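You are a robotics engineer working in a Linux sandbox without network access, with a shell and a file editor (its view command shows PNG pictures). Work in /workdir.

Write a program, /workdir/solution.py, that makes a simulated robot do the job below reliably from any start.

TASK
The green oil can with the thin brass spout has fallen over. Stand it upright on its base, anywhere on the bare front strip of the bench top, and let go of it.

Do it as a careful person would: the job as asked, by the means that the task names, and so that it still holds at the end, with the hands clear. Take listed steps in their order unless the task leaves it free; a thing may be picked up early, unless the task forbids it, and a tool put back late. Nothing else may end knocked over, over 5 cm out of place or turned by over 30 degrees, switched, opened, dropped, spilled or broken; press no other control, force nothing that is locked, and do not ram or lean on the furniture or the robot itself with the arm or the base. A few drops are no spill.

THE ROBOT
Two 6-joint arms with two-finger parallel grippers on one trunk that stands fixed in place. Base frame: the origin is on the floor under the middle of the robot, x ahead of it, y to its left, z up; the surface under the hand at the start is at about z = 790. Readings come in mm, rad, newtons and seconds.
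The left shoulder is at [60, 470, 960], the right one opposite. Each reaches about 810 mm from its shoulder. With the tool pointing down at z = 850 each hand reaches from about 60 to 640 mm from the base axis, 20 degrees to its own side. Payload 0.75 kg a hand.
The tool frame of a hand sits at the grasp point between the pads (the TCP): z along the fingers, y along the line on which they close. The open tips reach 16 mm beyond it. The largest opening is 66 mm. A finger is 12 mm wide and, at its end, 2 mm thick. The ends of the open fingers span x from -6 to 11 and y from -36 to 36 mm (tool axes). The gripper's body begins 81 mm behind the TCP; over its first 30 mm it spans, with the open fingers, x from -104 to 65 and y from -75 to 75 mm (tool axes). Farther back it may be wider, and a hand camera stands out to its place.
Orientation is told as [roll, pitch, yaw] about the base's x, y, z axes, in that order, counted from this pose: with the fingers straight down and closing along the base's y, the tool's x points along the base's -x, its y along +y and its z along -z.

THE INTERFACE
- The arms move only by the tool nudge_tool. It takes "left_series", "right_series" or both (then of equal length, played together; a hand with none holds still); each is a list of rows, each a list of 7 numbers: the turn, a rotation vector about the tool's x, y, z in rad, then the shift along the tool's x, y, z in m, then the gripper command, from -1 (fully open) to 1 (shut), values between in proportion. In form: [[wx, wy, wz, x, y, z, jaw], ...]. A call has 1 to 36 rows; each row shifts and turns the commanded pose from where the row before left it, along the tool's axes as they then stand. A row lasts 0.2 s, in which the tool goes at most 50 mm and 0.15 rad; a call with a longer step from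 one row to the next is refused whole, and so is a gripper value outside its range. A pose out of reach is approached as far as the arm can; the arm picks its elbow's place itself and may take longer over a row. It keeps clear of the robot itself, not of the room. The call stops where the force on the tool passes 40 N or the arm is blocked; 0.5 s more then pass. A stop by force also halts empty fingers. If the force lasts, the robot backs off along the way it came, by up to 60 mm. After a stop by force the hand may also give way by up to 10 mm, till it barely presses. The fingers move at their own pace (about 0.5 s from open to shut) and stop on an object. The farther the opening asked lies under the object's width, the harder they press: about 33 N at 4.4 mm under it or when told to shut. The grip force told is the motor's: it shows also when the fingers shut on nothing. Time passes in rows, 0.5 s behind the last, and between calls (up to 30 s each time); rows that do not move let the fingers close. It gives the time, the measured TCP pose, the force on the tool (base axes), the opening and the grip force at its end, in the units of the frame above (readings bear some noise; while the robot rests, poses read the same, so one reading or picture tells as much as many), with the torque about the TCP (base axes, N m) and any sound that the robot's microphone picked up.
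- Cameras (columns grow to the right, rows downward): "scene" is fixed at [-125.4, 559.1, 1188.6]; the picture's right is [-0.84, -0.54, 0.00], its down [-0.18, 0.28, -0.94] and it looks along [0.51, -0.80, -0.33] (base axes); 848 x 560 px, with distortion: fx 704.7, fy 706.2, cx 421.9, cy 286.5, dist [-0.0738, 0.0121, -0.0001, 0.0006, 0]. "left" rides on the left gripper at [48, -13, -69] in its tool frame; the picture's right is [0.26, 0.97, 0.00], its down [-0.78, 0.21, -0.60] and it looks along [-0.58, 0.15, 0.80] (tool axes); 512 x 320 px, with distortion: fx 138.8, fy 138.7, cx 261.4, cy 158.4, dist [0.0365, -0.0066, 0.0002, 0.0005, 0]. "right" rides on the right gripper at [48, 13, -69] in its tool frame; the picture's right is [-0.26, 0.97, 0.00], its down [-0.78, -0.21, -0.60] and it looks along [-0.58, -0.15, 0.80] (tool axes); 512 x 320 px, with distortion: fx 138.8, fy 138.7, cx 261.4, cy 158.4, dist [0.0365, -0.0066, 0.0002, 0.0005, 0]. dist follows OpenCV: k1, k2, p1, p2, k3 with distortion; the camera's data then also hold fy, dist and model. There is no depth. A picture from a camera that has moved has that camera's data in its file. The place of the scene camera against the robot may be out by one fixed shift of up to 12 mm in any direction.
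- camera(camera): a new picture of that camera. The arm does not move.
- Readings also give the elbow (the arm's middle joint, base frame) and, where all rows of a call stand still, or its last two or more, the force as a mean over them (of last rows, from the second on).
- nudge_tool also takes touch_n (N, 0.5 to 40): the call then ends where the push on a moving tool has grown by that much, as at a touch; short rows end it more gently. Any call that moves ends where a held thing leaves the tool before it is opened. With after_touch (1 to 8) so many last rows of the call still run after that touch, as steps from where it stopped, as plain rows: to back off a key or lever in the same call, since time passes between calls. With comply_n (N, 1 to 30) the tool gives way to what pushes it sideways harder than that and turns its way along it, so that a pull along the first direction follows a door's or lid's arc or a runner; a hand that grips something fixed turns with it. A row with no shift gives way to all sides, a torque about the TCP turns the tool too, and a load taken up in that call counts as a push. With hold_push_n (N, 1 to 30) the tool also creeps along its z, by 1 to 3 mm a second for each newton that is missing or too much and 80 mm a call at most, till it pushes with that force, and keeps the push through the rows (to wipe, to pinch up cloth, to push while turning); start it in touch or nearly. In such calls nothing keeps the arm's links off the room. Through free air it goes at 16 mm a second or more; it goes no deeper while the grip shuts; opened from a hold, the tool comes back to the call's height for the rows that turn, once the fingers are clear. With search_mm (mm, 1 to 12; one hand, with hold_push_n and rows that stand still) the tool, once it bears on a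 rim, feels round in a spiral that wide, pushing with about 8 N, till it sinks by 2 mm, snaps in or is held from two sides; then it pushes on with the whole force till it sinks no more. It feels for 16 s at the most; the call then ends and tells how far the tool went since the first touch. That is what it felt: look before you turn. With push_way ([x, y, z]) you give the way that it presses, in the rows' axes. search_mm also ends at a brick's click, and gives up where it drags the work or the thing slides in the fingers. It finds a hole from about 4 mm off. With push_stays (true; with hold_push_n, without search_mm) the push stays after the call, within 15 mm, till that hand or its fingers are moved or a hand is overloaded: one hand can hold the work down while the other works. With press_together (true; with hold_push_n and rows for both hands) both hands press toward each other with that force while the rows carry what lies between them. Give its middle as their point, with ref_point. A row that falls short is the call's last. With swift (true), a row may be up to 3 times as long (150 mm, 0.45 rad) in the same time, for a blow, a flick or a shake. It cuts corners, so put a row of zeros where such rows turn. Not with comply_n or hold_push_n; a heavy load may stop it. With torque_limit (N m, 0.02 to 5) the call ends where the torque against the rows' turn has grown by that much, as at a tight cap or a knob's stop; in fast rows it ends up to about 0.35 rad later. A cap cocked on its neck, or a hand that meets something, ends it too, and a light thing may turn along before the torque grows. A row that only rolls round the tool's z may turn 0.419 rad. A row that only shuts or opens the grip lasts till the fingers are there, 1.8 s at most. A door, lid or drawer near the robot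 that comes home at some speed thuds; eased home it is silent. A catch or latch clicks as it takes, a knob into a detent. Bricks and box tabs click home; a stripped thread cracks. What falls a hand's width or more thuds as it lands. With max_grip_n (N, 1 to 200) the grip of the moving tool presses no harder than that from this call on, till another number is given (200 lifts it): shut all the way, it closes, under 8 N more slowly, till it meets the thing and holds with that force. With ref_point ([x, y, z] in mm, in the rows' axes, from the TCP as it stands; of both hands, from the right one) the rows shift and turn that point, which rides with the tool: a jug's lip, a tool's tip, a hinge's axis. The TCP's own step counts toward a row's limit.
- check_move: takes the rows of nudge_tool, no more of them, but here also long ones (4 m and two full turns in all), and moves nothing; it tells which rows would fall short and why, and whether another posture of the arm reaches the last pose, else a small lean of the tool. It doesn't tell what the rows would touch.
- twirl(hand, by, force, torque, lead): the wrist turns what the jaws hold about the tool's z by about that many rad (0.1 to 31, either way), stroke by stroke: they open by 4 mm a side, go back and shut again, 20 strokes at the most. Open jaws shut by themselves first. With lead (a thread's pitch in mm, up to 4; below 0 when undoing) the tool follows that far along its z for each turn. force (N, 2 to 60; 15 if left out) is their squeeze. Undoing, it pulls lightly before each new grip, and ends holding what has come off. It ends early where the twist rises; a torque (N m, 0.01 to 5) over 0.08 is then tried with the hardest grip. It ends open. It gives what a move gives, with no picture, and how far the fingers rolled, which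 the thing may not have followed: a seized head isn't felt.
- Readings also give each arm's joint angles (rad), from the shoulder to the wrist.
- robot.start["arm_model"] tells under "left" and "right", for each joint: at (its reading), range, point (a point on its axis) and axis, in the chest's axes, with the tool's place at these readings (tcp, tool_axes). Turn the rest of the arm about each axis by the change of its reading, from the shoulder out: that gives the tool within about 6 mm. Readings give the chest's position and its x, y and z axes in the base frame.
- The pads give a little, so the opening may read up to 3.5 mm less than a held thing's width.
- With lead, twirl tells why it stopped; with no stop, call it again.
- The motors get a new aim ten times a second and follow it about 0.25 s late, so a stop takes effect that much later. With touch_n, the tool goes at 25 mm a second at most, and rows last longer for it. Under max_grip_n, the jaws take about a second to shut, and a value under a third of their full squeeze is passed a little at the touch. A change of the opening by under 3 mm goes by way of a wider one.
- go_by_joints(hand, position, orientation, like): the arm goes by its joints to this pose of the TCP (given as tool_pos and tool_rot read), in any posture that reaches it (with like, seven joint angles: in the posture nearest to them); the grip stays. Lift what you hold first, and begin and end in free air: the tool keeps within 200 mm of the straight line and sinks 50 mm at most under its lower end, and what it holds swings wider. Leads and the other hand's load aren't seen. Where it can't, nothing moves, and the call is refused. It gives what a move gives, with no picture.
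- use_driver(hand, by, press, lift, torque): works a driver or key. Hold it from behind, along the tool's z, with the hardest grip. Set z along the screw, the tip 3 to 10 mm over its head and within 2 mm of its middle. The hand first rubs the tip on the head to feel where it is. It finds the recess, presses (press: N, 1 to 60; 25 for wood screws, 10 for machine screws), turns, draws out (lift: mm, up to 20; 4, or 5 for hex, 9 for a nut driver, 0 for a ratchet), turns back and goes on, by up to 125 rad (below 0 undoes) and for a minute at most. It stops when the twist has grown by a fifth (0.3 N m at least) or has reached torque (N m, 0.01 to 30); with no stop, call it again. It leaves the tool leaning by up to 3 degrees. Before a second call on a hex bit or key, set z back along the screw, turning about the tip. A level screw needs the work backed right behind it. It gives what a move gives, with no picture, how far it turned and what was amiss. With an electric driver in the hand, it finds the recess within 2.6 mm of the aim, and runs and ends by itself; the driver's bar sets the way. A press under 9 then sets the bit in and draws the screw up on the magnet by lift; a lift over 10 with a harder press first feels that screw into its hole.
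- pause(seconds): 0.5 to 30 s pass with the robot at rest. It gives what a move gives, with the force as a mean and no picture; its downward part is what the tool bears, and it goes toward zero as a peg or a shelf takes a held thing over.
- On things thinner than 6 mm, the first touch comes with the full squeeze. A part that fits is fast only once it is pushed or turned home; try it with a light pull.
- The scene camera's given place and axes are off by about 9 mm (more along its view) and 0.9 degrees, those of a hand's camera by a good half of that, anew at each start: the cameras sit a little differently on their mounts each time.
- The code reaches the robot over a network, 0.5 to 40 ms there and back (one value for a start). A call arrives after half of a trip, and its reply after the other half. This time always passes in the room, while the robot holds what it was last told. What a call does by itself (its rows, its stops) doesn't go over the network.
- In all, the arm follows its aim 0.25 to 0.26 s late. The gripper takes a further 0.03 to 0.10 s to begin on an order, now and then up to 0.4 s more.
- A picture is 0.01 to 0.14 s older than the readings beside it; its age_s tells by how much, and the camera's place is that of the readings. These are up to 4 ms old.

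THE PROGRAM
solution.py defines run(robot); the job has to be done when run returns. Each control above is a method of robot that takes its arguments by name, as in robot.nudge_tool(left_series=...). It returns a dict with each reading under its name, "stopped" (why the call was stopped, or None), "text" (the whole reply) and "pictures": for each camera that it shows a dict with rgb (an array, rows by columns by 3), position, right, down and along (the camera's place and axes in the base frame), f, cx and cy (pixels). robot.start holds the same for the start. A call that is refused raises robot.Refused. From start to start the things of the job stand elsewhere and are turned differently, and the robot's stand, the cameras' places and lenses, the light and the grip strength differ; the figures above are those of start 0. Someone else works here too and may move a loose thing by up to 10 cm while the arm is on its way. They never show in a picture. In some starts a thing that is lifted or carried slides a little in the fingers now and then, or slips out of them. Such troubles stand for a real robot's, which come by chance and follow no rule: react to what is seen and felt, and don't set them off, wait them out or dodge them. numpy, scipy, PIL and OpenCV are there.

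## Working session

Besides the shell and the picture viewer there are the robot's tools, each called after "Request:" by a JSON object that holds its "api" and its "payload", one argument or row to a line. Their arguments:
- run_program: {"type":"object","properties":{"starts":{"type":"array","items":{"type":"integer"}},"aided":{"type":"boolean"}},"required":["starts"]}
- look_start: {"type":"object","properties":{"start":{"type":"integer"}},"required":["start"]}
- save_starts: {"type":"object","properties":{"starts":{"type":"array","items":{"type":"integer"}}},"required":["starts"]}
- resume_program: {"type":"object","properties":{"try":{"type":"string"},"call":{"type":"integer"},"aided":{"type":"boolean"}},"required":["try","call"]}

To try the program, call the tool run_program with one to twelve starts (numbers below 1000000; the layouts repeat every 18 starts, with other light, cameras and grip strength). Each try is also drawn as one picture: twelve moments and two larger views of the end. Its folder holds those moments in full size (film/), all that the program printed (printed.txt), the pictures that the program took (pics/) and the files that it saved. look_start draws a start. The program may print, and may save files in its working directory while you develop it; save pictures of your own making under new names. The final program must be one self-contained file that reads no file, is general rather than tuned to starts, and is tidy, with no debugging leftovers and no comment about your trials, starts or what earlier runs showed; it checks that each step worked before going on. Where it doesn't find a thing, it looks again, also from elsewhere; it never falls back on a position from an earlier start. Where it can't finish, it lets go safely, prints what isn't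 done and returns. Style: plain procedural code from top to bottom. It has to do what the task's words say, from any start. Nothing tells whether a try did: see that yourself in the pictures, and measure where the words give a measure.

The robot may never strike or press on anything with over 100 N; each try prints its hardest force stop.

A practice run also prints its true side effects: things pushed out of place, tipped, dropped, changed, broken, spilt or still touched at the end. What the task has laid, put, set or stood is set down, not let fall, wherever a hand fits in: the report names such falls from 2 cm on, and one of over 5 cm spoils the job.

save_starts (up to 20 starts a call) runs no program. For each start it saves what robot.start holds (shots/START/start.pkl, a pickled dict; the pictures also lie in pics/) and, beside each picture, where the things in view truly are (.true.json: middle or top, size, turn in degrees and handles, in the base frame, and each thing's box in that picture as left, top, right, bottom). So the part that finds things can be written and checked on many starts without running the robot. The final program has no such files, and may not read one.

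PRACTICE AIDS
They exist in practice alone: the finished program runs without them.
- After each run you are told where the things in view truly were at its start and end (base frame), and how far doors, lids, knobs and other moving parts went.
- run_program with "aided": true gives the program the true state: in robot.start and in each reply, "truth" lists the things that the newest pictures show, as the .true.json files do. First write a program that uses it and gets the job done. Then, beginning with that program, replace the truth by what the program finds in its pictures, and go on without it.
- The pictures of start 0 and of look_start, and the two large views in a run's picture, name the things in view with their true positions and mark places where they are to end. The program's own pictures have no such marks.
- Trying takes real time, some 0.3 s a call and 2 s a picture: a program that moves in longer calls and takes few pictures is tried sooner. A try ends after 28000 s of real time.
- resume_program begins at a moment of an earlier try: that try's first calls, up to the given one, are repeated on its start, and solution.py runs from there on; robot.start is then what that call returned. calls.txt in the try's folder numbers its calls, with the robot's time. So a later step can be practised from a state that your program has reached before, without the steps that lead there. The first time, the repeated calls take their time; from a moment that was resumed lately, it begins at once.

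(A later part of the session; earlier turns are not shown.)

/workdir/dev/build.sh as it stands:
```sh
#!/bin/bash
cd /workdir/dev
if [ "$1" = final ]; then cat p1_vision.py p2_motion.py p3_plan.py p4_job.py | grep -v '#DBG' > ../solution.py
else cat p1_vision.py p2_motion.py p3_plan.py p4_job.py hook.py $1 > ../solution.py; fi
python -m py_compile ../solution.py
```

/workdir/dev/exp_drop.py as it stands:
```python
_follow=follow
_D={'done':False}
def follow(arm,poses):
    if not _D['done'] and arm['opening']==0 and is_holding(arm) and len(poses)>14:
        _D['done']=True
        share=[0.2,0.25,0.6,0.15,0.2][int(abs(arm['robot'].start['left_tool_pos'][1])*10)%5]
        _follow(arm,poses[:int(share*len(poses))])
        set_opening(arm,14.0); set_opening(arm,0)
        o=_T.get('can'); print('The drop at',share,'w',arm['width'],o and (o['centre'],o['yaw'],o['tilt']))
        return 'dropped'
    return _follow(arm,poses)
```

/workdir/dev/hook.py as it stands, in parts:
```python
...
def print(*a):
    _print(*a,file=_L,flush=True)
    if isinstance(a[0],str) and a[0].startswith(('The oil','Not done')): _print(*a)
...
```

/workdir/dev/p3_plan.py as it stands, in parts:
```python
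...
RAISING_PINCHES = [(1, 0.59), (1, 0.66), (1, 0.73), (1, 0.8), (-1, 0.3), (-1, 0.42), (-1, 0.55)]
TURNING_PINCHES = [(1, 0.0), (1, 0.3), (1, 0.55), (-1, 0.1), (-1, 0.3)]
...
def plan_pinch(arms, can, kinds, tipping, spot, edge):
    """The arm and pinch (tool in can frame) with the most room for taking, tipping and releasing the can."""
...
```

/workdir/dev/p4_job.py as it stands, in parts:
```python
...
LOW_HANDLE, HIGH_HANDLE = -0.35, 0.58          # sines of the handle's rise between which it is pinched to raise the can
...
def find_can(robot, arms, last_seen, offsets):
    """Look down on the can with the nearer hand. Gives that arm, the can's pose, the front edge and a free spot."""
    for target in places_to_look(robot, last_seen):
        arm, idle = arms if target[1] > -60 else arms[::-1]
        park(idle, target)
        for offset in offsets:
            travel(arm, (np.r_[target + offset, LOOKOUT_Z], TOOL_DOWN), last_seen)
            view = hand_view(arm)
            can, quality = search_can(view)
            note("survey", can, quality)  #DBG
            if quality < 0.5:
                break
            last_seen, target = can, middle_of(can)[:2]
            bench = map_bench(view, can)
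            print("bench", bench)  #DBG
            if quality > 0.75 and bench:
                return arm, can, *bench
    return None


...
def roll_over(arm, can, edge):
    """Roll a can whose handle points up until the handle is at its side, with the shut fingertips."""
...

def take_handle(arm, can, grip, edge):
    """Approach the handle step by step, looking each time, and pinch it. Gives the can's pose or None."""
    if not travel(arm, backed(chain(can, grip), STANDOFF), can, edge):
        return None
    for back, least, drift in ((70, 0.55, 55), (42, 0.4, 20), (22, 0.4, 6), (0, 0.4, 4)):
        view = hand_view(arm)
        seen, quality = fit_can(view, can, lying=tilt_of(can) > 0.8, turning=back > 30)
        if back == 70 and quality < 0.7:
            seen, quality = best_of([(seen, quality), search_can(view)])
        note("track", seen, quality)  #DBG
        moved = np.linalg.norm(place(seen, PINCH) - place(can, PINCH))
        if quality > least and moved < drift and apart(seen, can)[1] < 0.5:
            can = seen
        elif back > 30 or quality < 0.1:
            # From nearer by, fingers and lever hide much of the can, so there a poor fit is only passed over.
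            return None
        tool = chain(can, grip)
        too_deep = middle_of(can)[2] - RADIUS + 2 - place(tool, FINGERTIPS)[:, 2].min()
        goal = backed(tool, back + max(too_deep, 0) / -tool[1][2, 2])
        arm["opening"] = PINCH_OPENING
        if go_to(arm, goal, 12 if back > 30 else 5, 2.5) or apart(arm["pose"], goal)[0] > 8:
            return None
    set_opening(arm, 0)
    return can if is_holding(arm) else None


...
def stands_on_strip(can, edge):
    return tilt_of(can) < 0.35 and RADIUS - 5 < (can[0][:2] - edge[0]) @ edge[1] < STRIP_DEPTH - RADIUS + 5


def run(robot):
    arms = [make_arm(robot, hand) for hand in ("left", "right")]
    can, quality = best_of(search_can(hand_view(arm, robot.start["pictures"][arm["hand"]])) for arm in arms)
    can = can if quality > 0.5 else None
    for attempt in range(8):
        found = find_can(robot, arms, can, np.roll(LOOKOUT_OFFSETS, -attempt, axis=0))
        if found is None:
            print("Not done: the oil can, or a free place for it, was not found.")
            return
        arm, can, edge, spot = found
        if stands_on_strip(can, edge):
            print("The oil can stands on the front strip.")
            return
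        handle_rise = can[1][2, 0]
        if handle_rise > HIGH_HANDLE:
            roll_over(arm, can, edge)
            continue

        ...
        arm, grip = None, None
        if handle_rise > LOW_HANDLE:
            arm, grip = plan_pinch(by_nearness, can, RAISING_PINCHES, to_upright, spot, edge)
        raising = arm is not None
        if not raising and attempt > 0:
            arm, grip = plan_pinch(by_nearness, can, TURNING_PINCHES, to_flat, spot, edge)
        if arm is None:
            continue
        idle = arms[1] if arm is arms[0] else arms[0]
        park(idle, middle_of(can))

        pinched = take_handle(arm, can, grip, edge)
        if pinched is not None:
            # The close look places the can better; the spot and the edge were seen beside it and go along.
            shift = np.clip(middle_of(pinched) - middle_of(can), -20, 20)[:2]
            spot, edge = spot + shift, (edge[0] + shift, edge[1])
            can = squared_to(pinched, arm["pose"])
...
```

```bash
cd /workdir/dev; python - <<'E'
def rep(f,a,b):
    s=open(f).read(); assert s.count(a)==1,(f,a,s.count(a)); open(f,'w').write(s.replace(a,b))
s=open('p4_job.py').read()
old=s[s.index('        arm, can, edge, spot = found'):s.index('        idle = arms[1] if arm is arms[0]')]
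new='''        arm, can, edge, spots = found
        if stands_on_strip(can, edge):
            print("The oil can stands on the front strip.")
            return
        if can[1][2, 0] > HIGH_HANDLE:
            roll_over(arm, can, edge)
            continue

        move = choose_move(sorted(arms, key=lambda other: other is not arm), can, spots, edge, attempt > 0)
        if move is None:
            continue
        arm, grip, spot, raising = move
'''
s=s.replace(old,new)
s=s.replace('''def take_handle(arm, can, grip, edge):''','''def choose_move(arms, can, spots, edge, may_turn):
    """The arm, pinch and spot for the next move and whether it raises the can, or None.

    A can whose handle lies on the bench, or that no arm can raise as it lies, is first only turned."""
    for raising, allowed in ((True, can[1][2, 0] > LOW_HANDLE), (False, may_turn)):
        kinds, tipping = (RAISING_PINCHES, to_upright) if raising else (TURNING_PINCHES, to_flat)
        for spot in spots if allowed else []:
            arm, grip = plan_pinch(arms, can, kinds, tipping, spot, edge)
            if arm is not None:
                return arm, grip, spot, raising
    return None


def take_handle(arm, can, grip, edge):''')
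s=s.replace("the front edge and a free spot.","the front edge and free spots.")
open('p4_job.py','w').write(s)
E
sed -i 's/share=\[0.2,0.25,0.6,0.15,0.2\]/share=[0.55,0.45,0.6,0.5,0.6]/' exp_drop.py; ./build.sh exp_drop.py; sed -n '/^def run/,$p' p4_job.py
```

```text
def run(robot):
    arms = [make_arm(robot, hand) for hand in ("left", "right")]
    can, quality = best_of(search_can(hand_view(arm, robot.start["pictures"][arm["hand"]])) for arm in arms)
    can = can if quality > 0.5 else None
    for attempt in range(8):
        found = find_can(robot, arms, can, np.roll(LOOKOUT_OFFSETS, -attempt, axis=0))
        if found is None:
            print("Not done: the oil can, or a free place for it, was not found.")
            return
        arm, can, edge, spots = found
        if stands_on_strip(can, edge):
            print("The oil can stands on the front strip.")
            return
        if can[1][2, 0] > HIGH_HANDLE:
            roll_over(arm, can, edge)
            continue

        move = choose_move(sorted(arms, key=lambda other: other is not arm), can, spots, edge, attempt > 0)
        if move is None:
            continue
        arm, grip, spot, raising = move
        idle = arms[1] if arm is arms[0] else arms[0]
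        park(idle, middle_of(can))

        pinched = take_handle(arm, can, grip, edge)
        if pinched is not None:
            # The close look places the can better; the spot and the edge were seen beside it and go along.
            shift = np.clip(middle_of(pinched) - middle_of(can), -20, 20)[:2]
            spot, edge = spot + shift, (edge[0] + shift, edge[1])
            can = squared_to(pinched, arm["pose"])
            if raising:
                can = raise_can(arm, idle, can, spot, edge)
            else:
                can = carry(arm, can, [to_flat(can)], spot, edge) or can
            if is_holding(arm):
                can = set_down(arm, can)
        let_go(arm)

        if tilt_of(can) < 0.35:
            for view in (hand_view(idle), hand_view(arm)):
                seen, quality = lock_on(view, can)
                note("end", seen, quality)  #DBG
                if quality > 0.65 and stands_on_strip(seen, edge):
                    print("The oil can stands on the front strip.")
                    return
    print("Not done: the oil can was not seen standing on the front strip.")
```

Request:
{"api": "run_program", "payload": {
  "starts": [13,1,16,17],
  "aided": true
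}}

```text
start 13: the program ran to its end; ended at 101 s after 57 calls; force stops 0; side effects: none; picture: runs/031_start13/film.png
truly, at the start (base frame, mm): oil can middle [347.0, 136.0, 832.0], turned -95.0 degrees; assembly bench front strip top [410.0, -130.0, 790.0], turned -90.0 degrees; marker pen middle [429.0, -106.0, 799.0], turned -95.0 degrees; cap feed button middle [590.0, -195.0, 840.0], slid to -0.0 (shut 0.0, open 4.0); spring feed button middle [590.0, -247.0, 840.0], slid to -0.0 (shut 0.0, open 4.0); test button middle [590.0, -299.0, 840.0], slid to -0.0 (shut 0.0, open 4.0); belt switch middle [653.0, -195.0, 849.0], turned to 0.0 degrees (shut -50.0, open 50.0)
truly, at the end (base frame, mm): oil can middle [432.0, 109.0, 883.0], turned 27.0 degrees; assembly bench front strip top [410.0, -130.0, 790.0], turned -90.0 degrees; marker pen middle [429.0, -106.0, 799.0], turned -95.0 degrees; fallen cylinder cap middle [717.0, 238.0, 795.0], turned -70.0 degrees; cap feed button middle [590.0, -195.0, 840.0], slid to -0.0 (shut 0.0, open 4.0); spring feed button middle [590.0, -247.0, 840.0], slid to -0.0 (shut 0.0, open 4.0); belt switch middle [653.0, -195.0, 849.0], turned to 0.0 degrees (shut -50.0, open 50.0); wide-bore cylinder body middle [823.0, 305.0, 829.0], turned -75.0 degrees; test button middle [590.0, -299.0, 840.0], slid to -0.0 (shut 0.0, open 4.0); air valve middle [653.0, -259.0, 849.0], turned to 90.0 degrees (shut 0.0, open 90.0); coil spring middle [855.0, 127.0, 819.0], turned -90.0 degrees; reset button middle [590.0, -351.0, 840.0], slid to -0.0 (shut 0.0, open 4.0); main switch middle [653.0, -323.0, 849.0], turned to 90.0 degrees (shut 0.0, open 90.0); spring shuttle middle [855.0, 86.0, 810.0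], slid to 0.0 (shut 0.0, open 69.0)
truly, parts that move: cap feed button slides from 0 (shut) to 4 (open) mm: -0 at the start, -0 to -0 on the way, -0 at the end; spring feed button slides from 0 (shut) to 4 (open) mm: -0 at the start, -0 to -0 on the way, -0 at the end; test button slides from 0 (shut) to 4 (open) mm: -0 at the start, -0 to -0 on the way, -0 at the end; belt switch turns from -50 (shut) to 50 (open) degrees: 0 at the start, 0 to 0 on the way, 0 at the end; reset button slides from 0 (shut) to 4 (open) mm: -0 at the start, -0 to -0 on the way, -0 at the end; air valve turns from 0 (shut) to 90 (open) degrees: 90 at the start, 90 to 90 on the way, 90 at the end; main switch turns from 0 (shut) to 90 (open) degrees: 90 at the start, 90 to 90 on the way, 90 at the end; emergency stop slides from 0 (shut) to 8 (open) mm: 0 at the start, 0 to 0 on the way, 0 at the end
The oil can stands on the front strip.

start 1: the program ran to its end; ended at 136 s after 73 calls; force stops 0; side effects: none; picture: runs/031_start1/film.png
truly, at the start (base frame, mm): oil can middle [292.0, 140.0, 832.0], turned -82.0 degrees; assembly bench front strip top [360.0, -130.0, 790.0], turned -90.0 degrees; marker pen middle [360.0, -34.0, 799.0], turned -90.0 degrees; cap feed button middle [540.0, -195.0, 840.0], slid to -0.0 (shut 0.0, open 4.0); spring feed button middle [540.0, -247.0, 840.0], slid to -0.0 (shut 0.0, open 4.0); fallen cylinder cap middle [667.0, 238.0, 795.0], turned -70.0 degrees; test button middle [540.0, -299.0, 840.0], slid to -0.0 (shut 0.0, open 4.0); belt switch middle [603.0, -195.0, 849.0], turned to 0.0 degrees (shut -50.0, open 50.0); reset button middle [540.0, -351.0, 840.0], slid to -0.0 (shut 0.0, open 4.0); air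 valve middle [603.0, -259.0, 849.0], turned to 90.0 degrees (shut 0.0, open 90.0)
truly, at the end (base frame, mm): oil can middle [343.0, 101.0, 883.0], turned -136.0 degrees; assembly bench front strip top [360.0, -130.0, 790.0], turned -90.0 degrees; marker pen middle [366.0, -24.0, 799.0], turned -92.0 degrees; cap feed button middle [540.0, -195.0, 840.0], slid to -0.0 (shut 0.0, open 4.0); belt switch middle [603.0, -195.0, 849.0], turned to 0.0 degrees (shut -50.0, open 50.0); test button middle [540.0, -299.0, 840.0], slid to -0.0 (shut 0.0, open 4.0); air valve middle [603.0, -259.0, 849.0], turned to 90.0 degrees (shut 0.0, open 90.0); fallen cylinder cap middle [667.0, 238.0, 795.0], turned -70.0 degrees
truly, parts that move: cap feed button slides from 0 (shut) to 4 (open) mm: -0 at the start, -0 to -0 on the way, -0 at the end; spring feed button slides from 0 (shut) to 4 (open) mm: -0 at the start, -0 to -0 on the way, -0 at the end; test button slides from 0 (shut) to 4 (open) mm: -0 at the start, -0 to -0 on the way, -0 at the end; belt switch turns from -50 (shut) to 50 (open) degrees: 0 at the start, 0 to 0 on the way, 0 at the end; reset button slides from 0 (shut) to 4 (open) mm: -0 at the start, -0 to -0 on the way, -0 at the end; air valve turns from 0 (shut) to 90 (open) degrees: 90 at the start, 90 to 90 on the way, 90 at the end; main switch turns from 0 (shut) to 90 (open) degrees: 90 at the start, 90 to 90 on the way, 90 at the end; emergency stop slides from 0 (shut) to 8 (open) mm: 0 at the start, 0 to 0 on the way, 0 at the end
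The oil can stands on the front strip.

start 16: the program ran to its end; ended at 107 s after 60 calls; force stops 0; side effects: none; picture: runs/031_start16/film.png
truly, at the start (base frame, mm): oil can middle [292.0, 90.0, 832.0], turned -82.0 degrees; assembly bench front strip top [360.0, -180.0, 790.0], turned -90.0 degrees; marker pen middle [360.0, -367.0, 799.0], turned -90.0 degrees; cap feed button middle [540.0, -245.0, 840.0], slid to -0.0 (shut 0.0, open 4.0); spring feed button middle [540.0, -297.0, 840.0], slid to -0.0 (shut 0.0, open 4.0); test button middle [540.0, -349.0, 840.0], slid to -0.0 (shut 0.0, open 4.0); reset button middle [540.0, -401.0, 840.0], slid to -0.0 (shut 0.0, open 4.0); belt switch middle [603.0, -245.0, 849.0], turned to 0.0 degrees (shut -50.0, open 50.0); air valve middle [603.0, -309.0, 849.0], turned to 90.0 degrees (shut 0.0, open 90.0); main switch middle [603.0, -373.0, 849.0], turned to 90.0 degrees (shut 0.0, open 90.0); emergency stop middle [598.0, -453.0, 862.0], slid to 0.0 (shut 0.0, open 8.0); fallen cylinder cap middle [667.0, 188.0, 795.0], turned -70.0 degrees
truly, at the end (base frame, mm): oil can middle [377.0, 98.0, 883.0], turned -156.0 degrees; assembly bench front strip top [360.0, -180.0, 790.0], turned -90.0 degrees; belt switch middle [603.0, -245.0, 849.0], turned to 0.0 degrees (shut -50.0, open 50.0); marker pen middle [360.0, -367.0, 799.0], turned -90.0 degrees; air valve middle [603.0, -309.0, 849.0], turned to 90.0 degrees (shut 0.0, open 90.0); fallen cylinder cap middle [667.0, 188.0, 795.0], turned -70.0 degrees
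truly, parts that move: cap feed button slides from 0 (shut) to 4 (open) mm: -0 at the start, -0 to -0 on the way, -0 at the end; spring feed button slides from 0 (shut) to 4 (open) mm: -0 at the start, -0 to -0 on the way, -0 at the end; test button slides from 0 (shut) to 4 (open) mm: -0 at the start, -0 to -0 on the way, -0 at the end; reset button slides from 0 (shut) to 4 (open) mm: -0 at the start, -0 to -0 on the way, -0 at the end; belt switch turns from -50 (shut) to 50 (open) degrees: 0 at the start, 0 to 0 on the way, 0 at the end; air valve turns from 0 (shut) to 90 (open) degrees: 90 at the start, 90 to 90 on the way, 90 at the end; main switch turns from 0 (shut) to 90 (open) degrees: 90 at the start, 90 to 90 on the way, 90 at the end; emergency stop slides from 0 (shut) to 8 (open) mm: 0 at the start, 0 to 0 on the way, 0 at the end
The oil can stands on the front strip.

start 17: the program ran to its end; ended at 101 s after 58 calls; force stops 0; side effects: none; picture: runs/031_start17/film.png
truly, at the start (base frame, mm): oil can middle [342.0, 140.0, 832.0], turned -82.0 degrees; assembly bench front strip top [410.0, -130.0, 790.0], turned -90.0 degrees; marker pen middle [410.0, -272.0, 799.0], turned -90.0 degrees; cap feed button middle [590.0, -195.0, 840.0], slid to -0.0 (shut 0.0, open 4.0); spring feed button middle [590.0, -247.0, 840.0], slid to -0.0 (shut 0.0, open 4.0); test button middle [590.0, -299.0, 840.0], slid to -0.0 (shut 0.0, open 4.0); belt switch middle [653.0, -195.0, 849.0], turned to 0.0 degrees (shut -50.0, open 50.0); reset button middle [590.0, -351.0, 840.0], slid to -0.0 (shut 0.0, open 4.0); air valve middle [653.0, -259.0, 849.0], turned to 90.0 degrees (shut 0.0, open 90.0); main switch middle [653.0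, -323.0, 849.0], turned to 90.0 degrees (shut 0.0, open 90.0)
truly, at the end (base frame, mm): oil can middle [364.0, 39.0, 883.0], turned 0.0 degrees; assembly bench front strip top [410.0, -130.0, 790.0], turned -90.0 degrees; marker pen middle [410.0, -272.0, 799.0], turned -90.0 degrees; fallen cylinder cap middle [716.0, 238.0, 795.0], turned -70.0 degrees; cap feed button middle [590.0, -195.0, 840.0], slid to -0.0 (shut 0.0, open 4.0); test button middle [590.0, -299.0, 840.0], slid to -0.0 (shut 0.0, open 4.0); belt switch middle [653.0, -195.0, 849.0], turned to 0.0 degrees (shut -50.0, open 50.0); spring shuttle middle [855.0, 86.0, 810.0], slid to 0.0 (shut 0.0, open 69.0); wide-bore cylinder body middle [822.0, 305.0, 829.0], turned -75.0 degrees
truly, parts that move: cap feed button slides from 0 (shut) to 4 (open) mm: -0 at the start, -0 to -0 on the way, -0 at the end; spring feed button slides from 0 (shut) to 4 (open) mm: -0 at the start, -0 to -0 on the way, -0 at the end; test button slides from 0 (shut) to 4 (open) mm: -0 at the start, -0 to -0 on the way, -0 at the end; belt switch turns from -50 (shut) to 50 (open) degrees: 0 at the start, 0 to 0 on the way, 0 at the end; reset button slides from 0 (shut) to 4 (open) mm: -0 at the start, -0 to -0 on the way, -0 at the end; air valve turns from 0 (shut) to 90 (open) degrees: 90 at the start, 90 to 90 on the way, 90 at the end; main switch turns from 0 (shut) to 90 (open) degrees: 90 at the start, 90 to 90 on the way, 90 at the end; emergency stop slides from 0 (shut) to 8 (open) mm: 0 at the start, 0 to 0 on the way, 0 at the end
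The oil can stands on the front strip.
```

```bash
cd /workdir/dev; ./build.sh final; cd ..; cp solution.py dev/final_v2.py; awk 'length>120{print FNR": "length}' solution.py; grep -nE "note\(|DBG|open\(|pickle|truth" solution.py; python - <<'E'
import ast,re
src=open('/workdir/solution.py').read()
t=ast.parse(src)
names=[n.name for n in t.body if isinstance(n,ast.FunctionDef)]
for n in t.body:
    if isinstance(n,ast.Assign): names+=[x.id for x in ast.walk(n.targets[0]) if isinstance(x,ast.Name)]
    if isinstance(n,(ast.Import,ast.ImportFrom)): names+= [a.asname or a.name for a in n.names]
print([n for n in names if len(re.findall(r'\b'+n+r'\b',src))<2],len(src.splitlines()))
E
md5sum solution.py
```

```text
['run'] 1079
d96efe5c832bc281a749bbe3b6575e42  solution.py
```

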